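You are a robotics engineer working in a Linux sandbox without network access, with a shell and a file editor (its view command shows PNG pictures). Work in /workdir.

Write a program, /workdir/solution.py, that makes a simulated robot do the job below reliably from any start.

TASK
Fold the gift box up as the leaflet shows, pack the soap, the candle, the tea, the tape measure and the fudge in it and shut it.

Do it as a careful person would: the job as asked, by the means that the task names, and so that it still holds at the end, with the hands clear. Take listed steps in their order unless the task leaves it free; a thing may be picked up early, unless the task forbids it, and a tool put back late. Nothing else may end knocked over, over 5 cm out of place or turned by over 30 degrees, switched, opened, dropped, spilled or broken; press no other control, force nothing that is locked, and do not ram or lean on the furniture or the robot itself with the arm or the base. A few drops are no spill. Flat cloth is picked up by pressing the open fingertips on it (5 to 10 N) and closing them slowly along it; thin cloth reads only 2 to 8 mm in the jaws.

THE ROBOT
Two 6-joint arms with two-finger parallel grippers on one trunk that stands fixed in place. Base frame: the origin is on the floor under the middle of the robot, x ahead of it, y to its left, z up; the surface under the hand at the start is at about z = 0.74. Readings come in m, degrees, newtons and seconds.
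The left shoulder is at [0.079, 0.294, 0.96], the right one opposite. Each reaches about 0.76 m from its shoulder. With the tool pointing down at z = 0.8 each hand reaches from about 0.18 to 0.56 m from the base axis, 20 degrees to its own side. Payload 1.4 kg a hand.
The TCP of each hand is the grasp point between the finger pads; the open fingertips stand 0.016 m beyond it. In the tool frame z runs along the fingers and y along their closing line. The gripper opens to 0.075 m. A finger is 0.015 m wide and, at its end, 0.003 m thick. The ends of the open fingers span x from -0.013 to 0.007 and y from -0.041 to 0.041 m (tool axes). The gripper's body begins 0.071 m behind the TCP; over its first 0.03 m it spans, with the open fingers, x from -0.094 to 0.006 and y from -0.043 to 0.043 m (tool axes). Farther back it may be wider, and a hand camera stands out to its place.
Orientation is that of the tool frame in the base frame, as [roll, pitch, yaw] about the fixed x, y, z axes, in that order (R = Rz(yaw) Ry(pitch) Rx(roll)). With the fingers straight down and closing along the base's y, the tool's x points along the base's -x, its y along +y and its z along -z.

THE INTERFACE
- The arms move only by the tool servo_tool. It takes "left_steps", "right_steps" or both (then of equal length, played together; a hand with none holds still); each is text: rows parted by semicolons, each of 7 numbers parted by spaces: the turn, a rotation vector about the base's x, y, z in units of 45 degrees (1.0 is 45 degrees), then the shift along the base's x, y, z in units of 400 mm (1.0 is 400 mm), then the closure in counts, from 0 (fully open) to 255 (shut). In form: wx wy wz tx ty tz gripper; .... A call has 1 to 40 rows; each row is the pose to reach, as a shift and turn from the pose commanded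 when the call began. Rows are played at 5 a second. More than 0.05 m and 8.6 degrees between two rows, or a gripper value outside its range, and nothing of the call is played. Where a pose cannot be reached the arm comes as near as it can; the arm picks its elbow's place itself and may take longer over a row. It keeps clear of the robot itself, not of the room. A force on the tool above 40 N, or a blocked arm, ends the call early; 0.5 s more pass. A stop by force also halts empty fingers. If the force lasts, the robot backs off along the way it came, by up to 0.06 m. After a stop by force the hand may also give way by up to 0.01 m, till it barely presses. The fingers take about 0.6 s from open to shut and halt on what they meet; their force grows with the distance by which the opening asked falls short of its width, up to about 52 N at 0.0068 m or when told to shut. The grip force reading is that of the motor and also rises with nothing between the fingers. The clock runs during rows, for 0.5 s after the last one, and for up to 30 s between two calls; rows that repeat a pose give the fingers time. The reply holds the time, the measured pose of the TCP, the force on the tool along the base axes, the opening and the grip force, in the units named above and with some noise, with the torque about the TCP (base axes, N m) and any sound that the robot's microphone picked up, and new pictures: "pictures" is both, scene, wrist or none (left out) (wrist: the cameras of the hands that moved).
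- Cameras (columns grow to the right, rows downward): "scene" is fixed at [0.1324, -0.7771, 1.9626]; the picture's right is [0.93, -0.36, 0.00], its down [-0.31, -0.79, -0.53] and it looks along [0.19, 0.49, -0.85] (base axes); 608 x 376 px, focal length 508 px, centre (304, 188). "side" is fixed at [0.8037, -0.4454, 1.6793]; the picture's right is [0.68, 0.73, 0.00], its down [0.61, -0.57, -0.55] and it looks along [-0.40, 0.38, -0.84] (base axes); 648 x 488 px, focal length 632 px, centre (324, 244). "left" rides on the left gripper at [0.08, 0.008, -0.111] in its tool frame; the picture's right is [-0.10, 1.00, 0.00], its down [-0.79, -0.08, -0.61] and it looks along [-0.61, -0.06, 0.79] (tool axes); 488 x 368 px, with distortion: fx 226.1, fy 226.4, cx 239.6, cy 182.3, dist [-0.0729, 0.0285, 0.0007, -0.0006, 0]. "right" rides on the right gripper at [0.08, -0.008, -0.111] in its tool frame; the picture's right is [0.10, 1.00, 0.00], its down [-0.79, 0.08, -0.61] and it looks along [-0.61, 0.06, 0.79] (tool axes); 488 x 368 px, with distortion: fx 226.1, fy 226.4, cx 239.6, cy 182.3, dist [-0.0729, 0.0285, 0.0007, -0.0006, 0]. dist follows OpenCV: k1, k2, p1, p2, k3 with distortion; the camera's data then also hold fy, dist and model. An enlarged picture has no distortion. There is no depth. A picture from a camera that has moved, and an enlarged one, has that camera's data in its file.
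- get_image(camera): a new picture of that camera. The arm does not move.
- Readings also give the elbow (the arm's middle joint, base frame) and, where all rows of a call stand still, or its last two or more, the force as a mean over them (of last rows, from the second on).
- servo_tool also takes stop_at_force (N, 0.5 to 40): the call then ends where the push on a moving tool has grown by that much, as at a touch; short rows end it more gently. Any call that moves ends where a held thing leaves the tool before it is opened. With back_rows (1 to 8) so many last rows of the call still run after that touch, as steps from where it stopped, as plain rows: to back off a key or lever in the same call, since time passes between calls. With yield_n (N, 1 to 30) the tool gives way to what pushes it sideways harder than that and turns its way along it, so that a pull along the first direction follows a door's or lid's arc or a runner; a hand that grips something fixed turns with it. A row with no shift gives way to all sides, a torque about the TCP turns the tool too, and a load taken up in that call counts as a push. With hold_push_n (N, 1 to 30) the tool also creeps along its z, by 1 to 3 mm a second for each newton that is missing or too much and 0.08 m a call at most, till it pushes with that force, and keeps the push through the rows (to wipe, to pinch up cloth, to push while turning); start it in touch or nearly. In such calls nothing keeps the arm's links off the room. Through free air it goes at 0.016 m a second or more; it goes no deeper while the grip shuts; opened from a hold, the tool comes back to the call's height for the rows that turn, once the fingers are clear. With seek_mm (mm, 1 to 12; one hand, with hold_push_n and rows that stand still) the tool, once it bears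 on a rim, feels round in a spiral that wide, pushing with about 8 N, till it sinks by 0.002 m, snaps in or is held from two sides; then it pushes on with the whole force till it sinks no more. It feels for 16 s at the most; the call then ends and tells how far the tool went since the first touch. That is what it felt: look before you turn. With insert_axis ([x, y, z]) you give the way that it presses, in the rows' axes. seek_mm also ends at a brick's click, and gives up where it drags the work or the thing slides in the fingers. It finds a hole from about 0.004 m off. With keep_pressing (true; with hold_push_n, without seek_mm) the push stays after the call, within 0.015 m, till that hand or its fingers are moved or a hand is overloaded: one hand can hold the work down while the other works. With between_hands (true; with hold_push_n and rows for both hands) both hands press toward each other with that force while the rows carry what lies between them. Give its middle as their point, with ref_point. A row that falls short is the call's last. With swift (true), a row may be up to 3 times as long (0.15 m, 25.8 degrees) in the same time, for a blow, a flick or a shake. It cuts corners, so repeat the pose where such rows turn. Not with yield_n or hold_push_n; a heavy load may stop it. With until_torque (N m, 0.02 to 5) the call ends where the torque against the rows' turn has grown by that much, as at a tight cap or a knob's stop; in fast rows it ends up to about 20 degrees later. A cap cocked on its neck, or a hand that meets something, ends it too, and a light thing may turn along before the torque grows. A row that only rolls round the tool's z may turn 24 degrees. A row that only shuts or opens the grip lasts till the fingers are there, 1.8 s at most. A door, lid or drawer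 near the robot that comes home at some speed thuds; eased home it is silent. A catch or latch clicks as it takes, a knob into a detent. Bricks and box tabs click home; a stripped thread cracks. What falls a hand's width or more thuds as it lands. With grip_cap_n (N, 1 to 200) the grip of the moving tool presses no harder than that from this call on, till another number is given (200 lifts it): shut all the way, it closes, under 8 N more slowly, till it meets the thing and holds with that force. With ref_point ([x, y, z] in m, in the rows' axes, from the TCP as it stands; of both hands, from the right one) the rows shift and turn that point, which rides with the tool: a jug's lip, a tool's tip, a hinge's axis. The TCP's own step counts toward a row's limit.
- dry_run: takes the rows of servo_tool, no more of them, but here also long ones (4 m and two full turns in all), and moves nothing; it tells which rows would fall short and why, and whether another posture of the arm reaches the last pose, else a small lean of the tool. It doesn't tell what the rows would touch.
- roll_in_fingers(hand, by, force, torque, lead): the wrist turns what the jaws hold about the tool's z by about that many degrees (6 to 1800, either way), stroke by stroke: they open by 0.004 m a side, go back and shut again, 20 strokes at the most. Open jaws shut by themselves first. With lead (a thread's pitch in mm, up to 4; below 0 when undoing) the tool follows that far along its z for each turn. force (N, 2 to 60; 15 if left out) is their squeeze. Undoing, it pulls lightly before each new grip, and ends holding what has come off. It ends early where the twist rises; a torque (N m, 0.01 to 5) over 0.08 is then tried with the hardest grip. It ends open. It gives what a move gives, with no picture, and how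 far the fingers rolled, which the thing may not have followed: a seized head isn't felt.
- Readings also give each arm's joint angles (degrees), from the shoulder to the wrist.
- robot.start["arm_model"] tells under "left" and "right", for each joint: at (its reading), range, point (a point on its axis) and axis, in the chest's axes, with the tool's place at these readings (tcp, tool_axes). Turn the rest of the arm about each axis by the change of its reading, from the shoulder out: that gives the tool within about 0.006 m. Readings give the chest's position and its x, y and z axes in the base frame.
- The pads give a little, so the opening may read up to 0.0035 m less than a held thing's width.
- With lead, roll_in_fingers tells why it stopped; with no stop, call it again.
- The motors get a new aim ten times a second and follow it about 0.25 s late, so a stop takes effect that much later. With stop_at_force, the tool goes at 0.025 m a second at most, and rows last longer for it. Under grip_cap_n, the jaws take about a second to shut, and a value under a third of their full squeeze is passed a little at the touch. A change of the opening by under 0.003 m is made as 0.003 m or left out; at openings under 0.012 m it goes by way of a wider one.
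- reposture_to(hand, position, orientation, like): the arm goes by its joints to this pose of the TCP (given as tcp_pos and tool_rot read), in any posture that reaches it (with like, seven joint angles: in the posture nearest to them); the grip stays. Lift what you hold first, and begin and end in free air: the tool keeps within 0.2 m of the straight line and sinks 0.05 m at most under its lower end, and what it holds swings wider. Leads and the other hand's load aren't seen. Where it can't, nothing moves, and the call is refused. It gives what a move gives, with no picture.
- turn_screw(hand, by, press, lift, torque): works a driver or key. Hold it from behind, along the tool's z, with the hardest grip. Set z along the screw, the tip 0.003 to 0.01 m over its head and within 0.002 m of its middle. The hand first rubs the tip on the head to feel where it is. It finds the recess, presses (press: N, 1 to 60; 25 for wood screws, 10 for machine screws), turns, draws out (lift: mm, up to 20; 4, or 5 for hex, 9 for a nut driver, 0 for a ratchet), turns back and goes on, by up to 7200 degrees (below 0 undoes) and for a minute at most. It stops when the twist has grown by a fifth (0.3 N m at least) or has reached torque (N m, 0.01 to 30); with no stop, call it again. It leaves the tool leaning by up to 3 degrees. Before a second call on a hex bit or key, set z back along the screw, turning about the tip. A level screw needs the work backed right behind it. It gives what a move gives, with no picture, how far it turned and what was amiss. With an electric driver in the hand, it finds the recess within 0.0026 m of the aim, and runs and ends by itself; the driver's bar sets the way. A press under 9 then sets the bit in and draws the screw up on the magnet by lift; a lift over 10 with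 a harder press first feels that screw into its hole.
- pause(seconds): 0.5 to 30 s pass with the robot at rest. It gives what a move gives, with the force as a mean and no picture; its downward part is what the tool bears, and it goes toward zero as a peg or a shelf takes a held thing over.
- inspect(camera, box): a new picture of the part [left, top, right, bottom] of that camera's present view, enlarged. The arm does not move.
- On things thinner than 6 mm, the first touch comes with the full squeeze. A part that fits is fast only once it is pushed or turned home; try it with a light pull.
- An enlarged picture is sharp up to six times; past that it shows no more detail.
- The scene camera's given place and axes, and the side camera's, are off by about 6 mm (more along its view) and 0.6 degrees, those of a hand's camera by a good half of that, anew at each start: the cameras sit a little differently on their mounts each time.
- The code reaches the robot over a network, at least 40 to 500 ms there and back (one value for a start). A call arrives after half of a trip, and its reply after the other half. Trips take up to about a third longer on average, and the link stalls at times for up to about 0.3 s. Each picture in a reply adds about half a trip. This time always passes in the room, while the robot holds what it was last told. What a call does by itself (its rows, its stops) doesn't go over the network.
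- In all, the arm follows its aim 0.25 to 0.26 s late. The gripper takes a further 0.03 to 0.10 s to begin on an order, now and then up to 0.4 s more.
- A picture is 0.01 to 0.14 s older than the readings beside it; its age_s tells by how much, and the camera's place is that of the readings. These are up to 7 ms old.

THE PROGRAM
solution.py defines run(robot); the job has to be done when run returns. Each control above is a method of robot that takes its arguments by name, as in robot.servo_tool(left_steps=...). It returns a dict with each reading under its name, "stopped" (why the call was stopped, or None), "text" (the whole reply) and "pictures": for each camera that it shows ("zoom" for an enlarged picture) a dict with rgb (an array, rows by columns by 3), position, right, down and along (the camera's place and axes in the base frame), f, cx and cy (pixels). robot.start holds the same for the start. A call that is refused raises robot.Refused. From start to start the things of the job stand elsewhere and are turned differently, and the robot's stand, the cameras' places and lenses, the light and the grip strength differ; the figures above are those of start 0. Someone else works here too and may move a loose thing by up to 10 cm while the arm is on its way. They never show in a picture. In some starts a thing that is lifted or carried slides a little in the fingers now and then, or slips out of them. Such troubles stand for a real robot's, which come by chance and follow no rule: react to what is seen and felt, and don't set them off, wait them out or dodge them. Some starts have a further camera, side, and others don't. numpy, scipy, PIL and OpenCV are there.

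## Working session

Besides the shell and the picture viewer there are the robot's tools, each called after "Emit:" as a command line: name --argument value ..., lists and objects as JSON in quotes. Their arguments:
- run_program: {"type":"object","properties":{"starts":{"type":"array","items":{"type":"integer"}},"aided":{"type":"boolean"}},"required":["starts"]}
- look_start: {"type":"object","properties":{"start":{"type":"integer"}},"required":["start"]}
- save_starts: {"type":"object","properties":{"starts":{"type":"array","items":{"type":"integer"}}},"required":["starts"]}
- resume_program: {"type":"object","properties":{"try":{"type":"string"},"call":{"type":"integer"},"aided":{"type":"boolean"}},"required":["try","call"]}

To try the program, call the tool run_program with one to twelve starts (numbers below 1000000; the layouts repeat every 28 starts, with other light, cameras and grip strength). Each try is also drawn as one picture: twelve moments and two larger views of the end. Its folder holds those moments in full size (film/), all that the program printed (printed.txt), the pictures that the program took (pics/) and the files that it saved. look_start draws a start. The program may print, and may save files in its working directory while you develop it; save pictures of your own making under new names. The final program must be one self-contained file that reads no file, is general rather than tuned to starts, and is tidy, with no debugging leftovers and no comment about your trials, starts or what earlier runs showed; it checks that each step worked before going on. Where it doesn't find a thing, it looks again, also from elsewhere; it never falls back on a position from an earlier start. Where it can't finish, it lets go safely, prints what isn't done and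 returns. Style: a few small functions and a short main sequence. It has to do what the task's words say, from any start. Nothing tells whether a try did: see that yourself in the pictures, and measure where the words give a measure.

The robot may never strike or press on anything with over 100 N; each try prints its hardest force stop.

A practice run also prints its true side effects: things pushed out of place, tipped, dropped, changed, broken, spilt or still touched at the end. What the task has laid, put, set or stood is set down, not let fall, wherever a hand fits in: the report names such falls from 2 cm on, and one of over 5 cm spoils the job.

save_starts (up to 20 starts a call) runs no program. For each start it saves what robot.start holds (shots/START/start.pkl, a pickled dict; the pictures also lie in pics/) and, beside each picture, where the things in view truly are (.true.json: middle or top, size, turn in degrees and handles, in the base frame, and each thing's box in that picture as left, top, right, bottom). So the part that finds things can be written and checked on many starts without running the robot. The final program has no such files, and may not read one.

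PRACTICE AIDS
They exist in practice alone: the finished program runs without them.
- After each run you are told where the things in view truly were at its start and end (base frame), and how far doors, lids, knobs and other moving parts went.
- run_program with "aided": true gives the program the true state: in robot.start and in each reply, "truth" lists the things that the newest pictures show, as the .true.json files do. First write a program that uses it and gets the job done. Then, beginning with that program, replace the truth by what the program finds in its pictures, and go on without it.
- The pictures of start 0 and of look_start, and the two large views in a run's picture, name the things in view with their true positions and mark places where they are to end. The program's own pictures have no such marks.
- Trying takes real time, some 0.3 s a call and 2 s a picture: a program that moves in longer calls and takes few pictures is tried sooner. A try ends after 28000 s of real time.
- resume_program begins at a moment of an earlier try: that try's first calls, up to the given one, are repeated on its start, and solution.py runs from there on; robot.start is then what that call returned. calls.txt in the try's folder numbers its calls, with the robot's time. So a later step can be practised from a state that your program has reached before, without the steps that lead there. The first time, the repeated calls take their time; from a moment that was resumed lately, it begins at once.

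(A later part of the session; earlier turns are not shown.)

Emit:
run_program --starts '[0,1,3,4,6,7,8,9,10,12,33,13]' --aided true

```text
start 0: the program ran to its end; ended at 2012 s after 698 calls; force stops 5, the hardest at 40 N; side effects: none; picture: runs/088_start0/film.png
truly, at the start (base frame, m): gift box middle [0.37, 0.001, 0.741], turned -175.0 degrees; soap middle [0.335, 0.28, 0.75], turned -122.0 degrees; gift box inside top [0.371, -0.001, 0.743], turned -175.0 degrees; candle middle [0.581, 0.314, 0.75], turned -38.0 degrees; tea middle [0.545, 0.156, 0.75], turned 18.0 degrees; tape measure middle [0.319, -0.452, 0.749], turned 124.0 degrees; fudge middle [0.574, -0.197, 0.75], turned -90.0 degrees; gift box inner wall middle [0.355, 0.171, 0.741], turned to 0.0 degrees (shut 90.0, open 0.0); gift box wall top middle [0.357, 0.144, 0.741], turned to -0.0 degrees (shut 90.0, open 0.0); gift box front wall middle [0.36, 0.116, 0.741], turned to -0.0 degrees (shut 90.0, open 0.0); gift box right front ear middle [0.249, 0.107, 0.741], turned to -0.0 degrees (shut 90.0, open 0.0); gift box left front ear middle [0.47, 0.128, 0.741], turned to -0.0 degrees (shut 90.0, open 0.0); gift box lid flap middle [0.401, -0.332, 0.741], turned to 0.0 degrees (shut 90.0, open 0.0); gift box right side middle [0.26, -0.01, 0.741], turned to 0.0 degrees (shut 90.0, open 0.0); gift box right lid wing middle [0.291, -0.238, 0.741], turned to 0.0 degrees (shut 90.0, open 0.0); gift box left side middle [0.481, 0.011, 0.741], turned to 0.0 degrees (shut 90.0, open 0.0)
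truly, at the end (base frame, m): gift box middle [0.444, -0.024, 0.741], turned 178.0 degrees; soap middle [0.384, 0.55, 0.75], turned -151.0 degrees; gift box inside top [0.444, -0.025, 0.743], turned 178.0 degrees; candle middle [0.277, 0.55, 0.75], turned 98.0 degrees; tea middle [0.49, 0.547, 0.75], turned 29.0 degrees; tape measure middle [0.248, -0.565, 0.749], turned 118.0 degrees; fudge middle [0.354, -0.565, 0.75], turned 148.0 degrees; gift box right back ear middle [0.38, -0.108, 0.768], turned to 92.5 degrees (shut 90.0, open 0.0); gift box inner wall middle [0.452, 0.148, 0.742], turned to -0.0 degrees (shut 90.0, open 0.0); gift box left back ear middle [0.508, -0.114, 0.773], turned to 90.8 degrees (shut 90.0, open 0.0); gift box right side middle [0.356, -0.02, 0.766], turned to 85.8 degrees (shut 90.0, open 0.0); gift box wall top middle [0.451, 0.12, 0.742], turned to -0.0 degrees (shut 90.0, open 0.0); gift box back wall middle [0.439, -0.14, 0.742], turned to 0.0 degrees (shut 90.0, open 0.0); gift box left side middle [0.538, -0.028, 0.765], turned to 73.4 degrees (shut 90.0, open 0.0); gift box front wall middle [0.449, 0.093, 0.742], turned to 0.2 degrees (shut 90.0, open 0.0); gift box right front ear middle [0.388, 0.076, 0.768], turned to 72.0 degrees (shut 90.0, open 0.0)
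truly, parts that move: gift box inner wall turns from 90 (shut) to 0 (open) degrees: 0 at the start, -0.3 to 1.4 on the way, -0 at the end; gift box wall top turns from 90 (shut) to 0 (open) degrees: -0 at the start, -0.2 to 1.3 on the way, -0 at the end; gift box front wall turns from 90 (shut) to 0 (open) degrees: -0 at the start, -1.1 to 0.8 on the way, 0.2 at the end; gift box right front ear turns from 90 (shut) to 0 (open) degrees: -0 at the start, -47.3 to 160.2 on the way, 72 at the end; gift box left front ear turns from 90 (shut) to 0 (open) degrees: -0 at the start, -11.4 to 161 on the way, 88.4 at the end; gift box lid flap turns from 90 (shut) to 0 (open) degrees: 0 at the start, 0 to 0.1 on the way, 0.1 at the end; gift box right side turns from 90 (shut) to 0 (open) degrees: 0 at the start, 0 to 151.8 on the way, 85.8 at the end; gift box right lid wing turns from 90 (shut) to 0 (open) degrees: 0 at the start, 0 to 0.2 on the way, 0.2 at the end

start 1: the program ran to its end; ended at 2403 s after 1058 calls; force stops 5, the hardest at 40 N; side effects: gift soap on the floor; gift candle on the floor; gift tea on the floor; gift tape on the floor; gift fudge on the floor; picture: runs/088_start1/film.png
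truly, at the start (base frame, m): gift box middle [0.38, 0.093, 0.741], turned 156.0 degrees; soap middle [0.312, 0.461, 0.75], turned 132.0 degrees; gift box inside top [0.379, 0.091, 0.743], turned 156.0 degrees; candle middle [0.427, 0.374, 0.75], turned 95.0 degrees; tea middle [0.545, 0.331, 0.75], turned 177.0 degrees; tape measure middle [0.326, -0.393, 0.749], turned -90.0 degrees; fudge middle [0.54, -0.351, 0.75], turned 144.0 degrees; gift box right side middle [0.279, 0.138, 0.741], turned to 0.0 degrees (shut 90.0, open 0.0); gift box right front ear middle [0.326, 0.245, 0.741], turned to -0.0 degrees (shut 90.0, open 0.0); gift box right back ear middle [0.232, 0.032, 0.741], turned to 0.0 degrees (shut 90.0, open 0.0); gift box front wall middle [0.427, 0.199, 0.741], turned to -0.0 degrees (shut 90.0, open 0.0); gift box wall top middle [0.439, 0.225, 0.741], turned to -0.0 degrees (shut 90.0, open 0.0); gift box inner wall middle [0.45, 0.25, 0.741], turned to 0.0 degrees (shut 90.0, open 0.0); gift box back wall middle [0.333, -0.013, 0.741], turned to -0.0 degrees (shut 90.0, open 0.0); gift box left side middle [0.482, 0.048, 0.741], turned to 0.0 degrees (shut 90.0, open 0.0); gift box left front ear middle [0.529, 0.155, 0.741], turned to -0.0 degrees (shut 90.0, open 0.0)
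truly, at the end (base frame, m): 
truly, parts that move: gift box right side turns from 90 (shut) to 0 (open) degrees: 0 at the start, 0 to 149.3 on the way, 89.1 at the end; gift box right front ear turns from 90 (shut) to 0 (open) degrees: -0 at the start, -29.9 to 160.3 on the way, 89.6 at the end; gift box right back ear turns from 90 (shut) to 0 (open) degrees: 0 at the start, -30.3 to 163.5 on the way, 90.7 at the end; gift box front wall turns from 90 (shut) to 0 (open) degrees: -0 at the start, -2.2 to 91.3 on the way, 89.5 at the end; gift box wall top turns from 90 (shut) to 0 (open) degrees: -0 at the start, -0.4 to 97.1 on the way, 82.6 at the end; gift box inner wall turns from 90 (shut) to 0 (open) degrees: 0 at the start, -0.1 to 108.9 on the way, 96.5 at the end; gift box back wall turns from 90 (shut) to 0 (open) degrees: -0 at the start, -1.8 to 90.5 on the way, 30 at the end; gift box left side turns from 90 (shut) to 0 (open) degrees: 0 at the start, 0 to 148.8 on the way, 89.1 at the end

start 3: the program ran to its end; ended at 2693 s after 1016 calls; force stops 2, the hardest at 40 N; side effects: none; picture: runs/088_start3/film.png
truly, at the start (base frame, m): gift box middle [0.401, 0.141, 0.741], turned -175.0 degrees; soap middle [0.341, 0.383, 0.75], turned 49.0 degrees; gift box inside top [0.402, 0.14, 0.743], turned -175.0 degrees; candle middle [0.473, 0.549, 0.75], turned -160.0 degrees; tea middle [0.447, 0.423, 0.75], turned 102.0 degrees; tape measure middle [0.409, -0.384, 0.749], turned 166.0 degrees; fudge middle [0.347, -0.302, 0.75], turned 177.0 degrees; gift box inner wall middle [0.388, 0.313, 0.741], turned to 0.0 degrees (shut 90.0, open 0.0); gift box wall top middle [0.39, 0.285, 0.741], turned to -0.0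 degrees (shut 90.0, open 0.0); gift box front wall middle [0.392, 0.257, 0.741], turned to -0.0 degrees (shut 90.0, open 0.0); gift box right front ear middle [0.281, 0.25, 0.741], turned to -0.0 degrees (shut 90.0, open 0.0); gift box left front ear middle [0.503, 0.267, 0.741], turned to -0.0 degrees (shut 90.0, open 0.0); gift box right side middle [0.291, 0.133, 0.741], turned to 0.0 degrees (shut 90.0, open 0.0); gift box left side middle [0.512, 0.15, 0.741], turned to 0.0 degrees (shut 90.0, open 0.0); gift box lid flap middle [0.428, -0.191, 0.741], turned to 0.0 degrees (shut 90.0, open 0.0); gift box back wall middle [0.411, 0.026, 0.741], turned to -0.0 degrees (shut 90.0, open 0.0)
truly, at the end (base frame, m): gift box middle [0.368, 0.059, 0.741], turned -176.0 degrees; soap middle [0.411, 0.023, 0.753], turned 93.0 degrees; gift box inside top [0.368, 0.057, 0.743], turned -176.0 degrees; candle middle [0.359, -0.009, 0.753], turned -5.0 degrees; tea middle [0.404, 0.093, 0.753], turned 4.0 degrees; tape measure middle [0.327, 0.036, 0.752], turned 106.0 degrees; fudge middle [0.332, 0.089, 0.753], turned 3.0 degrees; gift box wall top middle [0.362, 0.147, 0.791], turned to 85.8 degrees (shut 90.0, open 0.0); gift box front wall middle [0.361, 0.15, 0.766], turned to 89.4 degrees (shut 90.0, open 0.0); gift box inner wall middle [0.362, 0.143, 0.767], turned to 93.3 degrees (shut 90.0, open 0.0); gift box lid flap middle [0.389, -0.249, 0.823], turned to 64.5 degrees (shut 90.0, open 0.0); gift box right front ear middle [0.305, 0.143, 0.766], turned to 89.6 degrees (shut 90.0, open 0.0); gift box left front ear middle [0.419, 0.151, 0.767], turned to 89.6 degrees (shut 90.0, open 0.0); gift box right lid wing middle [0.302, -0.166, 0.799], turned to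 92.9 degrees (shut 90.0, open 0.0); gift box lid middle [0.383, -0.163, 0.78], turned to -1.4 degrees (shut 90.0, open 0.0); gift box left lid wing middle [0.465, -0.155, 0.799], turned to 90.6 degrees (shut 90.0, open 0.0)
truly, parts that move: gift box inner wall turns from 90 (shut) to 0 (open) degrees: 0 at the start, -0.1 to 109.1 on the way, 93.3 at the end; gift box wall top turns from 90 (shut) to 0 (open) degrees: -0 at the start, -0.4 to 97.5 on the way, 85.8 at the end; gift box front wall turns from 90 (shut) to 0 (open) degrees: -0 at the start, -0.2 to 90.5 on the way, 89.4 at the end; gift box right front ear turns from 90 (shut) to 0 (open) degrees: -0 at the start, -35.8 to 160.2 on the way, 89.6 at the end; gift box left front ear turns from 90 (shut) to 0 (open) degrees: -0 at the start, -20.4 to 160.2 on the way, 89.6 at the end; gift box right side turns from 90 (shut) to 0 (open) degrees: 0 at the start, 0 to 150.8 on the way, 90.8 at the end; gift box left side turns from 90 (shut) to 0 (open) degrees: 0 at the start, 0 to 145.5 on the way, 89 at the end; gift box lid flap turns from 90 (shut) to 0 (open) degrees: 0 at the start, 0 to 119.7 on the way, 64.5 at the end

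start 4: the program ran to its end; ended at 2604 s after 1047 calls; force stops 1, the hardest at 40 N; side effects: none; picture: runs/088_start4/film.png
truly, at the start (base frame, m): gift box middle [0.444, 0.082, 0.741], turned -149.0 degrees; soap middle [0.673, 0.398, 0.75], turned -88.0 degrees; gift box inside top [0.445, 0.08, 0.743], turned -149.0 degrees; candle middle [0.528, 0.436, 0.75], turned 18.0 degrees; tea middle [0.317, 0.33, 0.75], turned -117.0 degrees; tape measure middle [0.51, -0.372, 0.749], turned 36.0 degrees; fudge middle [0.316, -0.167, 0.75], turned 99.0 degrees; gift box right side middle [0.349, 0.024, 0.741], turned to -0.0 degrees (shut 90.0, open 0.0); gift box right back ear middle [0.409, -0.075, 0.741], turned to 0.0 degrees (shut 90.0, open 0.0); gift box right front ear middle [0.289, 0.125, 0.741], turned to -0.0 degrees (shut 90.0, open 0.0); gift box back wall middle [0.505, -0.018, 0.741], turned to 0.0 degrees (shut 90.0, open 0.0); gift box right lid wing middle [0.477, -0.168, 0.741], turned to 0.0 degrees (shut 90.0, open 0.0); gift box front wall middle [0.384, 0.181, 0.741], turned to -0.0 degrees (shut 90.0, open 0.0); gift box wall top middle [0.37, 0.205, 0.741], turned to 0.0 degrees (shut 90.0, open 0.0); gift box inner wall middle [0.356, 0.229, 0.741], turned to 0.0 degrees (shut 90.0, open 0.0); gift box lid middle [0.562, -0.113, 0.741], turned to -0.0 degrees (shut 90.0, open 0.0)
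truly, at the end (base frame, m): gift box middle [0.327, 0.251, 0.741], turned -159.0 degrees; soap middle [0.381, 0.248, 0.753], turned 114.0 degrees; gift box inside top [0.328, 0.249, 0.743], turned -159.0 degrees; candle middle [0.341, 0.197, 0.753], turned 71.0 degrees; tea middle [0.348, 0.302, 0.753], turned -156.0 degrees; tape measure middle [0.287, 0.227, 0.752], turned 114.0 degrees; fudge middle [0.28, 0.278, 0.753], turned 20.0 degrees; gift box wall top middle [0.295, 0.334, 0.791], turned to 86.3 degrees (shut 90.0, open 0.0); gift box front wall middle [0.294, 0.337, 0.766], turned to 89.4 degrees (shut 90.0, open 0.0); gift box inner wall middle [0.297, 0.33, 0.767], turned to 92.8 degrees (shut 90.0, open 0.0)
truly, parts that move: gift box right side turns from 90 (shut) to 0 (open) degrees: -0 at the start, -0 to 149.8 on the way, 89.4 at the end; gift box right back ear turns from 90 (shut) to 0 (open) degrees: 0 at the start, -32.6 to 163.2 on the way, 91 at the end; gift box right front ear turns from 90 (shut) to 0 (open) degrees: -0 at the start, -32.2 to 160.6 on the way, 89.6 at the end; gift box back wall turns from 90 (shut) to 0 (open) degrees: 0 at the start, -1.3 to 90.5 on the way, 0.8 at the end; gift box right lid wing turns from 90 (shut) to 0 (open) degrees: 0 at the start, 0 to 169.9 on the way, 87.3 at the end; gift box front wall turns from 90 (shut) to 0 (open) degrees: -0 at the start, -0.7 to 90.6 on the way, 89.4 at the end; gift box wall top turns from 90 (shut) to 0 (open) degrees: 0 at the start, -0.1 to 97.2 on the way, 86.3 at the end; gift box inner wall turns from 90 (shut) to 0 (open) degrees: 0 at the start, -0.1 to 108.8 on the way, 92.8 at the end

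start 6: the program ran to its end; ended at 1521 s after 636 calls; force stops 0; side effects: none; picture: runs/088_start6/film.png
truly, at the start (base frame, m): gift box middle [0.475, 0.12, 0.741], turned 156.0 degrees; soap middle [0.416, 0.468, 0.75], turned -36.0 degrees; gift box inside top [0.474, 0.118, 0.743], turned 156.0 degrees; candle middle [0.592, 0.562, 0.75], turned -60.0 degrees; tea middle [0.753, 0.336, 0.75], turned 39.0 degrees; tape measure middle [0.434, -0.286, 0.749], turned -128.0 degrees; fudge middle [0.572, -0.341, 0.75], turned 95.0 degrees; gift box lid flap middle [0.341, -0.186, 0.741], turned to 0.0 degrees (shut 90.0, open 0.0); gift box left lid wing middle [0.475, -0.132, 0.741], turned to 0.0 degrees (shut 90.0, open 0.0); gift box right front ear middle [0.42, 0.272, 0.741], turned to -0.0 degrees (shut 90.0, open 0.0); gift box lid middle [0.384, -0.088, 0.741], turned to 0.0 degrees (shut 90.0, open 0.0)
truly, at the end (base frame, m): gift box middle [0.577, -0.125, 0.742], turned 140.0 degrees; soap middle [0.451, 0.553, 0.75], turned 30.0 degrees; gift box inside top [0.576, -0.127, 0.743], turned 140.0 degrees; candle middle [0.357, 0.559, 0.75], turned -119.0 degrees; tea middle [0.423, 0.463, 0.75], turned 5.0 degrees; tape measure middle [0.462, -0.501, 0.749], turned 150.0 degrees; fudge middle [0.361, -0.504, 0.75], turned -30.0 degrees; gift box lid flap middle [0.37, -0.372, 0.76], turned to 65.2 degrees (shut 90.0, open 0.0); gift box right lid wing middle [0.358, -0.242, 0.757], turned to 54.4 degrees (shut 90.0, open 0.0); gift box lid middle [0.431, -0.3, 0.741], turned to 0.1 degrees (shut 90.0, open 0.0); gift box left lid wing middle [0.492, -0.355, 0.761], turned to 91.5 degrees (shut 90.0, open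 0.0)
truly, parts that move: gift box lid flap turns from 90 (shut) to 0 (open) degrees: 0 at the start, 0 to 124.9 on the way, 65.2 at the end; gift box left lid wing turns from 90 (shut) to 0 (open) degrees: 0 at the start, 0 to 169.7 on the way, 91.5 at the end; gift box right front ear turns from 90 (shut) to 0 (open) degrees: -0 at the start, -29.8 to 160 on the way, 89.6 at the end; gift box lid turns from 90 (shut) to 0 (open) degrees: 0 at the start, -0.3 to 0.7 on the way, 0.1 at the end; gift box right side turns from 90 (shut) to 0 (open) degrees: 0 at the start, 0 to 149.2 on the way, 91.5 at the end; gift box front wall turns from 90 (shut) to 0 (open) degrees: -0 at the start, -0.6 to 90.5 on the way, 89.4 at the end; gift box wall top turns from 90 (shut) to 0 (open) degrees: -0 at the start, -0.4 to 90.3 on the way, 89.9 at the end; gift box inner wall turns from 90 (shut) to 0 (open) degrees: 0 at the start, -0.2 to 111.8 on the way, 89.2 at the end

start 7: the program ran to its end; ended at 1573 s after 621 calls; force stops 1, the hardest at 40 N; side effects: none; picture: runs/088_start7/film.png
truly, at the start (base frame, m): gift box middle [0.442, 0.101, 0.741], turned -4.0 degrees; soap middle [0.36, 0.45, 0.75], turned 153.0 degrees; gift box inside top [0.443, 0.103, 0.743], turned -4.0 degrees; candle middle [0.269, 0.243, 0.75], turned -145.0 degrees; tea middle [0.62, 0.418, 0.75], turned 2.0 degrees; tape measure middle [0.436, -0.398, 0.749], turned 7.0 degrees; fudge middle [0.495, -0.316, 0.75], turned -62.0 degrees; gift box left back ear middle [0.341, 0.225, 0.741], turned to 0.0 degrees (shut 90.0, open 0.0); gift box left side middle [0.332, 0.11, 0.741], turned to 0.0 degrees (shut 90.0, open 0.0); gift box back wall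 middle [0.452, 0.217, 0.741], turned to -0.0 degrees (shut 90.0, open 0.0); gift box left lid wing middle [0.36, 0.339, 0.741], turned to 0.0 degrees (shut 90.0, open 0.0); gift box lid middle [0.46, 0.327, 0.741], turned to 0.0 degrees (shut 90.0, open 0.0); gift box left front ear middle [0.323, -0.008, 0.741], turned to -0.0 degrees (shut 90.0, open 0.0); gift box right back ear middle [0.562, 0.208, 0.741], turned to 0.0 degrees (shut 90.0, open 0.0); gift box front wall middle [0.433, -0.015, 0.741], turned to -0.0 degrees (shut 90.0, open 0.0); gift box right side middle [0.553, 0.092, 0.741], turned to 0.0 degrees (shut 90.0, open 0.0)
truly, at the end (base frame, m): gift box middle [0.244, 0.159, 0.742], turned -29.0 degrees; soap middle [0.259, 0.562, 0.75], turned -119.0 degrees; gift box inside top [0.245, 0.16, 0.743], turned -29.0 degrees; candle middle [0.454, 0.562, 0.75], turned 29.0 degrees; tea middle [0.351, 0.563, 0.75], turned 31.0 degrees; fudge middle [0.368, -0.521, 0.75], turned -29.0 degrees; gift box left lid wing middle [0.286, 0.4, 0.761], turned to 90.9 degrees (shut 90.0, open 0.0); gift box lid flap middle [0.403, 0.44, 0.76], turned to 63.9 degrees (shut 90.0, open 0.0); gift box lid middle [0.356, 0.357, 0.741], turned to 0.0 degrees (shut 90.0, open 0.0); gift box left back ear middle [0.236, 0.265, 0.766], turned to 90.1 degrees (shut 90.0, open 0.0); gift box back wall middle [0.301, 0.26, 0.742], turned to -0.0 degrees (shut 90.0, open 0.0); gift box left side middle [0.169, 0.201, 0.766], turned to 89.2 degrees (shut 90.0, open 0.0); gift box right lid wing middle [0.437, 0.315, 0.758], turned to 62.3 degrees (shut 90.0, open 0.0)
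truly, parts that move: gift box left back ear turns from 90 (shut) to 0 (open) degrees: 0 at the start, -33.2 to 163.4 on the way, 90.1 at the end; gift box left side turns from 90 (shut) to 0 (open) degrees: 0 at the start, 0 to 149.9 on the way, 89.2 at the end; gift box back wall turns from 90 (shut) to 0 (open) degrees: -0 at the start, -0.7 to 0.3 on the way, -0 at the end; gift box left lid wing turns from 90 (shut) to 0 (open) degrees: 0 at the start, 0 to 169.3 on the way, 90.9 at the end; gift box lid turns from 90 (shut) to 0 (open) degrees: 0 at the start, -0.2 to 0.3 on the way, 0 at the end; gift box left front ear turns from 90 (shut) to 0 (open) degrees: -0 at the start, -32.8 to 160 on the way, 89.6 at the end; gift box right back ear turns from 90 (shut) to 0 (open) degrees: 0 at the start, -7 to 163.7 on the way, 90.1 at the end; gift box front wall turns from 90 (shut) to 0 (open) degrees: -0 at the start, -0.7 to 91 on the way, 89.4 at the end

start 8: the program ran to its end; ended at 2333 s after 999 calls; force stops 2, the hardest at 40 N; side effects: none; picture: runs/088_start8/film.png
truly, at the start (base frame, m): gift box middle [0.424, 0.001, 0.741], turned -173.0 degrees; soap middle [0.319, 0.248, 0.75], turned 177.0 degrees; gift box inside top [0.424, -0.001, 0.743], turned -173.0 degrees; candle middle [0.412, 0.268, 0.75], turned 73.0 degrees; tea middle [0.542, 0.242, 0.75], turned -84.0 degrees; tape measure middle [0.35, -0.38, 0.749], turned 42.0 degrees; fudge middle [0.391, -0.501, 0.75], turned 57.0 degrees; gift box right lid wing middle [0.353, -0.241, 0.741], turned to 0.0 degrees (shut 90.0, open 0.0); gift box right back ear middle [0.329, -0.128, 0.741], turned to 0.0 degrees (shut 90.0, open 0.0); gift box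 lid middle [0.453, -0.224, 0.741], turned to 0.0 degrees (shut 90.0, open 0.0); gift box back wall middle [0.439, -0.114, 0.741], turned to -0.0 degrees (shut 90.0, open 0.0); gift box right side middle [0.313, -0.013, 0.741], turned to 0.0 degrees (shut 90.0, open 0.0); gift box lid flap middle [0.467, -0.33, 0.741], turned to 0.0 degrees (shut 90.0, open 0.0); gift box left lid wing middle [0.554, -0.214, 0.741], turned to 0.0 degrees (shut 90.0, open 0.0); gift box left back ear middle [0.549, -0.099, 0.741], turned to 0.0 degrees (shut 90.0, open 0.0); gift box left side middle [0.534, 0.016, 0.741], turned to 0.0 degrees (shut 90.0, open 0.0)
truly, at the end (base frame, m): gift box middle [0.466, 0.242, 0.741], turned 168.0 degrees; soap middle [0.52, 0.23, 0.753], turned -100.0 degrees; gift box inside top [0.466, 0.241, 0.743], turned 168.0 degrees; candle middle [0.444, 0.196, 0.753], turned -173.0 degrees; tea middle [0.523, 0.289, 0.753], turned -10.0 degrees; tape measure middle [0.421, 0.248, 0.752], turned -105.0 degrees; fudge middle [0.454, 0.303, 0.753], turned 168.0 degrees; gift box right front ear middle [0.429, 0.341, 0.766], turned to 89.6 degrees (shut 90.0, open 0.0); gift box right side middle [0.382, 0.26, 0.766], turned to 90.6 degrees (shut 90.0, open 0.0); gift box wall top middle [0.485, 0.329, 0.791], turned to 84.4 degrees (shut 90.0, open 0.0)
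truly, parts that move: gift box right lid wing turns from 90 (shut) to 0 (open) degrees: 0 at the start, 0 to 169.8 on the way, 78.1 at the end; gift box right back ear turns from 90 (shut) to 0 (open) degrees: 0 at the start, -30.5 to 171.9 on the way, 102.4 at the end; gift box lid turns from 90 (shut) to 0 (open) degrees: 0 at the start, -0.1 to 126.5 on the way, 26.2 at the end; gift box back wall turns from 90 (shut) to 0 (open) degrees: -0 at the start, -2.5 to 37.2 on the way, 2.7 at the end; gift box right side turns from 90 (shut) to 0 (open) degrees: 0 at the start, 0 to 149.4 on the way, 90.6 at the end; gift box lid flap turns from 90 (shut) to 0 (open) degrees: 0 at the start, 0 to 115.8 on the way, 57.5 at the end; gift box left lid wing turns from 90 (shut) to 0 (open) degrees: 0 at the start, 0 to 167.5 on the way, 93.6 at the end; gift box left back ear turns from 90 (shut) to 0 (open) degrees: 0 at the start, -36.4 to 163.8 on the way, 91.7 at the end

start 9: the program ran to its end; ended at 2446 s after 1046 calls; force stops 0; side effects: none; picture: runs/088_start9/film.png
truly, at the start (base frame, m): gift box middle [0.444, 0.094, 0.741], turned -162.0 degrees; soap middle [0.428, 0.338, 0.75], turned -156.0 degrees; gift box inside top [0.445, 0.092, 0.743], turned -162.0 degrees; candle middle [0.647, 0.34, 0.75], turned -106.0 degrees; tea middle [0.467, 0.443, 0.75], turned -174.0 degrees; tape measure middle [0.32, -0.241, 0.749], turned -99.0 degrees; fudge middle [0.573, -0.307, 0.75], turned 162.0 degrees; gift box right back ear middle [0.375, -0.051, 0.741], turned to 0.0 degrees (shut 90.0, open 0.0); gift box right side middle [0.339, 0.059, 0.741], turned to 0.0 degrees (shut 90.0, open 0.0); gift box right lid wing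 middle [0.42, -0.157, 0.741], turned to 0.0 degrees (shut 90.0, open 0.0); gift box right front ear middle [0.302, 0.17, 0.741], turned to -0.0 degrees (shut 90.0, open 0.0); gift box back wall middle [0.481, -0.017, 0.741], turned to -0.0 degrees (shut 90.0, open 0.0); gift box lid middle [0.515, -0.122, 0.741], turned to 0.0 degrees (shut 90.0, open 0.0); gift box front wall middle [0.408, 0.204, 0.741], turned to -0.0 degrees (shut 90.0, open 0.0); gift box wall top middle [0.399, 0.231, 0.741], turned to -0.0 degrees (shut 90.0, open 0.0); gift box inner wall middle [0.391, 0.257, 0.741], turned to 0.0 degrees (shut 90.0, open 0.0)
truly, at the end (base frame, m): gift box middle [0.421, 0.216, 0.741], turned -175.0 degrees; soap middle [0.475, 0.193, 0.753], turned -85.0 degrees; gift box inside top [0.421, 0.214, 0.743], turned -175.0 degrees; candle middle [0.423, 0.156, 0.753], turned 21.0 degrees; tea middle [0.462, 0.255, 0.753], turned -172.0 degrees; tape measure middle [0.383, 0.204, 0.752], turned 6.0 degrees; fudge middle [0.389, 0.254, 0.753], turned 4.0 degrees; gift box wall top middle [0.413, 0.304, 0.791], turned to 83.5 degrees (shut 90.0, open 0.0); gift box front wall middle [0.413, 0.307, 0.766], turned to 89.4 degrees (shut 90.0, open 0.0); gift box inner wall middle [0.414, 0.3, 0.767], turned to 95.6 degrees (shut 90.0, open 0.0)
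truly, parts that move: gift box right back ear turns from 90 (shut) to 0 (open) degrees: 0 at the start, -34 to 163.2 on the way, 90.7 at the end; gift box right side turns from 90 (shut) to 0 (open) degrees: 0 at the start, 0 to 150 on the way, 88.8 at the end; gift box right lid wing turns from 90 (shut) to 0 (open) degrees: 0 at the start, 0 to 166.7 on the way, 86.5 at the end; gift box right front ear turns from 90 (shut) to 0 (open) degrees: -0 at the start, -33.6 to 160.2 on the way, 89.6 at the end; gift box back wall turns from 90 (shut) to 0 (open) degrees: -0 at the start, -0.1 to 90.5 on the way, 31 at the end; gift box lid turns from 90 (shut) to 0 (open) degrees: 0 at the start, -1.4 to 88.6 on the way, 50.6 at the end; gift box front wall turns from 90 (shut) to 0 (open) degrees: -0 at the start, -0.5 to 91.4 on the way, 89.4 at the end; gift box wall top turns from 90 (shut) to 0 (open) degrees: -0 at the start, -0.4 to 97.1 on the way, 83.5 at the end

start 10: the program ran to its end; ended at 2679 s after 992 calls; force stops 3, the hardest at 40 N; side effects: none; picture: runs/088_start10/film.png
truly, at the start (base frame, m): gift box middle [0.531, 0.075, 0.741], turned 153.0 degrees; soap middle [0.416, 0.338, 0.75], turned 52.0 degrees; gift box inside top [0.53, 0.073, 0.743], turned 153.0 degrees; candle middle [0.667, 0.327, 0.75], turned -81.0 degrees; tea middle [0.563, 0.348, 0.75], turned -1.0 degrees; tape measure middle [0.517, -0.313, 0.749], turned -168.0 degrees; fudge middle [0.736, -0.309, 0.75], turned 160.0 degrees; gift box right lid wing middle [0.335, -0.083, 0.741], turned to 0.0 degrees (shut 90.0, open 0.0); gift box lid middle [0.426, -0.127, 0.741], turned to 0.0 degrees (shut 90.0, open 0.0); gift box right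 side middle [0.432, 0.126, 0.741], turned to 0.0 degrees (shut 90.0, open 0.0); gift box lid flap middle [0.377, -0.221, 0.741], turned to 0.0 degrees (shut 90.0, open 0.0); gift box right front ear middle [0.486, 0.23, 0.741], turned to -0.0 degrees (shut 90.0, open 0.0); gift box right back ear middle [0.379, 0.023, 0.741], turned to 0.0 degrees (shut 90.0, open 0.0); gift box back wall middle [0.477, -0.028, 0.741], turned to -0.0 degrees (shut 90.0, open 0.0); gift box left lid wing middle [0.514, -0.176, 0.741], turned to 0.0 degrees (shut 90.0, open 0.0); gift box front wall middle [0.584, 0.178, 0.741], turned to -0.0 degrees (shut 90.0, open 0.0)
truly, at the end (base frame, m): gift box middle [0.482, 0.146, 0.741], turned 179.0 degrees; soap middle [0.533, 0.118, 0.753], turned -91.0 degrees; gift box inside top [0.482, 0.144, 0.743], turned 179.0 degrees; tea middle [0.527, 0.186, 0.753], turned -4.0 degrees; fudge middle [0.455, 0.189, 0.753], turned 177.0 degrees
truly, parts that move: gift box right lid wing turns from 90 (shut) to 0 (open) degrees: 0 at the start, 0 to 169.1 on the way, 90.6 at the end; gift box lid turns from 90 (shut) to 0 (open) degrees: 0 at the start, -1.8 to 91.5 on the way, 57.5 at the end; gift box right side turns from 90 (shut) to 0 (open) degrees: 0 at the start, 0 to 152.2 on the way, 90.1 at the end; gift box lid flap turns from 90 (shut) to 0 (open) degrees: 0 at the start, -18.6 to 121.9 on the way, 6.8 at the end; gift box right front ear turns from 90 (shut) to 0 (open) degrees: -0 at the start, -40.7 to 160.7 on the way, 89.6 at the end; gift box right back ear turns from 90 (shut) to 0 (open) degrees: 0 at the start, -41.1 to 163 on the way, 92.9 at the end; gift box back wall turns from 90 (shut) to 0 (open) degrees: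 -0 at the start, -2.9 to 90.5 on the way, 53.5 at the end; gift box left lid wing turns from 90 (shut) to 0 (open) degrees: 0 at the start, 0 to 168.1 on the way, 84 at the end

start 12: the program ran to its end; ended at 1989 s after 846 calls; force stops 3, the hardest at 40 N; side effects: none; picture: runs/088_start12/film.png
truly, at the start (base frame, m): gift box middle [0.378, 0.173, 0.741], turned 176.0 degrees; soap middle [0.385, 0.411, 0.75], turned -7.0 degrees; gift box inside top [0.378, 0.171, 0.743], turned 176.0 degrees; candle middle [0.35, 0.537, 0.75], turned -155.0 degrees; tea middle [0.618, 0.366, 0.75], turned -90.0 degrees; tape measure middle [0.419, -0.335, 0.749], turned 119.0 degrees; fudge middle [0.597, -0.349, 0.75], turned 56.0 degrees; gift box right front ear middle [0.276, 0.299, 0.741], turned to -0.0 degrees (shut 90.0, open 0.0); gift box right lid wing middle [0.26, -0.049, 0.741], turned to 0.0 degrees (shut 90.0, open 0.0); gift box right back ear middle [0.258, 0.066, 0.741], turned to 0.0 degrees (shut 90.0, open 0.0); gift box front wall middle [0.386, 0.289, 0.741], turned to -0.0 degrees (shut 90.0, open 0.0); gift box wall top middle [0.388, 0.317, 0.741], turned to -0.0 degrees (shut 90.0, open 0.0); gift box inner wall middle [0.39, 0.344, 0.741], turned to 0.0 degrees (shut 90.0, open 0.0); gift box lid middle [0.361, -0.054, 0.741], turned to 0.0 degrees (shut 90.0, open 0.0); gift box back wall middle [0.369, 0.057, 0.741], turned to -0.0 degrees (shut 90.0, open 0.0); gift box right side middle [0.267, 0.181, 0.741], turned to 0.0 degrees (shut 90.0, open 0.0)
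truly, at the end (base frame, m): gift box middle [0.336, -0.01, 0.742], turned 162.0 degrees; soap middle [0.444, 0.551, 0.75], turned 29.0 degrees; gift box inside top [0.336, -0.011, 0.743], turned 162.0 degrees; candle middle [0.35, 0.537, 0.75], turned -155.0 degrees; tea middle [0.272, 0.46, 0.75], turned -121.0 degrees; tape measure middle [0.345, -0.503, 0.749], turned 151.0 degrees; fudge middle [0.255, -0.501, 0.75], turned -1.0 degrees; gift box lid flap middle [0.233, -0.321, 0.755], turned to 43.1 degrees (shut 90.0, open 0.0); gift box left lid wing middle [0.341, -0.254, 0.761], turned to 90.9 degrees (shut 90.0, open 0.0); gift box lid middle [0.265, -0.226, 0.741], turned to 0.1 degrees (shut 90.0, open 0.0)
truly, parts that move: gift box right front ear turns from 90 (shut) to 0 (open) degrees: -0 at the start, -32.7 to 161 on the way, 89.6 at the end; gift box right lid wing turns from 90 (shut) to 0 (open) degrees: 0 at the start, 0 to 0.9 on the way, 0.9 at the end; gift box right back ear turns from 90 (shut) to 0 (open) degrees: 0 at the start, -33.2 to 162.3 on the way, 90.9 at the end; gift box front wall turns from 90 (shut) to 0 (open) degrees: -0 at the start, -1.8 to 90.5 on the way, 89.7 at the end; gift box wall top turns from 90 (shut) to 0 (open) degrees: -0 at the start, -0.2 to 96.9 on the way, 70 at the end; gift box inner wall turns from 90 (shut) to 0 (open) degrees: 0 at the start, -0.1 to 112 on the way, 108 at the end; gift box lid turns from 90 (shut) to 0 (open) degrees: 0 at the start, -0.2 to 1.6 on the way, 0.1 at the end; gift box back wall turns from 90 (shut) to 0 (open) degrees: -0 at the start, -2 to 0.5 on the way, -0.1 at the end

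start 33: the program ran to its end; ended at 1040 s after 620 calls; force stops 0; side effects: none; picture: runs/088_start33/film.png
truly, at the start (base frame, m): gift box middle [0.519, -0.098, 0.741], turned -17.0 degrees; soap middle [0.387, 0.142, 0.75], turned -124.0 degrees; gift box inside top [0.52, -0.096, 0.743], turned -17.0 degrees; candle middle [0.553, 0.358, 0.75], turned 23.0 degrees; tea middle [0.772, 0.263, 0.75], turned -95.0 degrees; tape measure middle [0.445, -0.361, 0.749], turned 173.0 degrees; fudge middle [0.471, -0.449, 0.75], turned -72.0 degrees; gift box left front ear middle [0.379, -0.178, 0.741], turned to -0.0 degrees (shut 90.0, open 0.0); gift box wall top middle [0.478, -0.236, 0.741], turned to -0.0 degrees (shut 90.0, open 0.0); gift box inner wall middle [0.47, -0.262, 0.741], turned to 0.0 degrees (shut 90.0, open 0.0); gift box front wall middle [0.486, -0.209, 0.741], turned to -0.0 degrees (shut 90.0, open 0.0); gift box left side middle [0.413, -0.066, 0.741], turned to 0.0 degrees (shut 90.0, open 0.0); gift box right front ear middle [0.592, -0.242, 0.741], turned to -0.0 degrees (shut 90.0, open 0.0); gift box left back ear middle [0.446, 0.045, 0.741], turned to 0.0 degrees (shut 90.0, open 0.0); gift box right side middle [0.626, -0.13, 0.741], turned to 0.0 degrees (shut 90.0, open 0.0); gift box back wall middle [0.553, 0.014, 0.741], turned to -0.0 degrees (shut 90.0, open 0.0)
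truly, at the end (base frame, m): gift box middle [0.519, -0.098, 0.741], turned -17.0 degrees; soap middle [0.445, 0.56, 0.75], turned -149.0 degrees; gift box inside top [0.52, -0.096, 0.743], turned -17.0 degrees; candle middle [0.352, 0.555, 0.75], turned -14.0 degrees; tea middle [0.752, 0.272, 0.75], turned -102.0 degrees; tape measure middle [0.447, -0.55, 0.749], turned -30.0 degrees; fudge middle [0.358, -0.552, 0.75], turned -29.0 degrees; gift box lid flap middle [0.615, 0.222, 0.741], turned to 0.0 degrees (shut 90.0, open 0.0); gift box lid middle [0.584, 0.12, 0.741], turned to 0.0 degrees (shut 90.0, open 0.0); gift box left lid wing middle [0.489, 0.152, 0.741], turned to 0.0 degrees (shut 90.0, open 0.0); gift box right lid wing middle [0.682, 0.094, 0.741], turned to 0.0 degrees (shut 90.0, open 0.0); gift box back wall middle [0.553, 0.014, 0.741], turned to -0.0 degrees (shut 90.0, open 0.0); gift box left back ear middle [0.446, 0.045, 0.741], turned to 0.0 degrees (shut 90.0, open 0.0); gift box right back ear middle [0.659, -0.019, 0.741], turned to 0.0 degrees (shut 90.0, open 0.0); leaflet middle [0.873, -0.048, 0.873], turned -89.0 degrees
truly, parts that move: gift box left front ear turns from 90 (shut) to 0 (open) degrees: -0 at the start, -0 to -0 on the way, -0 at the end; gift box wall top turns from 90 (shut) to 0 (open) degrees: -0 at the start, -0 to -0 on the way, -0 at the end; gift box inner wall turns from 90 (shut) to 0 (open) degrees: 0 at the start, 0 to 0 on the way, 0 at the end; gift box front wall turns from 90 (shut) to 0 (open) degrees: -0 at the start, -0 to -0 on the way, -0 at the end; gift box left side turns from 90 (shut) to 0 (open) degrees: 0 at the start, 0 to 0 on the way, 0 at the end; gift box right front ear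 turns from 90 (shut) to 0 (open) degrees: -0 at the start, -0 to -0 on the way, -0 at the end; gift box left back ear turns from 90 (shut) to 0 (open) degrees: 0 at the start, 0 to 0 on the way, 0 at the end; gift box right side turns from 90 (shut) to 0 (open) degrees: 0 at the start, 0 to 0 on the way, 0 at the end

start 13: the program ran to its end; ended at 2649 s after 1169 calls; force stops 4, the hardest at 40 N; side effects: none; picture: runs/088_start13/film.png
truly, at the start (base frame, m): gift box middle [0.376, -0.247, 0.741], turned 20.0 degrees; soap middle [0.318, 0.227, 0.75], turned 83.0 degrees; gift box inside top [0.375, -0.245, 0.743], turned 20.0 degrees; candle middle [0.42, 0.179, 0.75], turned 41.0 degrees; tea middle [0.406, 0.364, 0.75], turned -57.0 degrees; tape measure middle [0.476, -0.503, 0.749], turned -16.0 degrees; fudge middle [0.352, -0.525, 0.75], turned 58.0 degrees; gift box lid middle [0.3, -0.033, 0.741], turned to -0.0 degrees (shut 90.0, open 0.0); gift box lid flap middle [0.264, 0.068, 0.741], turned to 0.0 degrees (shut 90.0, open 0.0); gift box left lid wing middle [0.203, -0.063, 0.741], turned to 0.0 degrees (shut 90.0, open 0.0); gift box right lid wing middle [0.394, 0.004, 0.741], turned to 0.0 degrees (shut 90.0, open 0.0); gift box back wall middle [0.337, -0.137, 0.741], turned to -0.0 degrees (shut 90.0, open 0.0); gift box left back ear middle [0.233, -0.175, 0.741], turned to 0.0 degrees (shut 90.0, open 0.0); gift box right back ear middle [0.442, -0.101, 0.741], turned to 0.0 degrees (shut 90.0, open 0.0); gift box left side middle [0.271, -0.284, 0.741], turned to 0.0 degrees (shut 90.0, open 0.0); gift box left front ear middle [0.311, -0.395, 0.741], turned to -0.0 degrees (shut 90.0, open 0.0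)
truly, at the end (base frame, m): gift box middle [0.41, 0.056, 0.741], turned 9.0 degrees; soap middle [0.359, 0.066, 0.753], turned -80.0 degrees; gift box inside top [0.409, 0.057, 0.743], turned 9.0 degrees; candle middle [0.407, 0.1, 0.753], turned -21.0 degrees; tea middle [0.382, 0.007, 0.753], turned -170.0 degrees; tape measure middle [0.455, 0.054, 0.752], turned 9.0 degrees; fudge middle [0.459, 0.006, 0.753], turned -175.0 degrees; gift box lid flap middle [0.362, 0.364, 0.812], turned to 65.0 degrees (shut 90.0, open 0.0); gift box left lid wing middle [0.294, 0.263, 0.793], turned to 89.1 degrees (shut 90.0, open 0.0); gift box lid middle [0.375, 0.276, 0.773], turned to -1.1 degrees (shut 90.0, open 0.0); gift box right lid wing middle [0.456, 0.288, 0.793], turned to 91.3 degrees (shut 90.0, open 0.0)
truly, parts that move: gift box lid turns from 90 (shut) to 0 (open) degrees: -0 at the start, -1.6 to 14 on the way, -1.1 at the end; gift box lid flap turns from 90 (shut) to 0 (open) degrees: 0 at the start, 0 to 122.8 on the way, 65 at the end; gift box left lid wing turns from 90 (shut) to 0 (open) degrees: 0 at the start, 0 to 165.9 on the way, 89.1 at the end; gift box right lid wing turns from 90 (shut) to 0 (open) degrees: 0 at the start, 0 to 169.9 on the way, 91.3 at the end; gift box back wall turns from 90 (shut) to 0 (open) degrees: -0 at the start, -2.7 to 0.5 on the way, 0 at the end; gift box left back ear turns from 90 (shut) to 0 (open) degrees: 0 at the start, -33.1 to 163.1 on the way, 89.2 at the end; gift box right back ear turns from 90 (shut) to 0 (open) degrees: 0 at the start, -5.7 to 163.7 on the way, 89.6 at the end; gift box left side turns from 90 (shut) to 0 (open) degrees: 0 at the start, 0 to 149.8 on the way, 88.8 at the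 end
```

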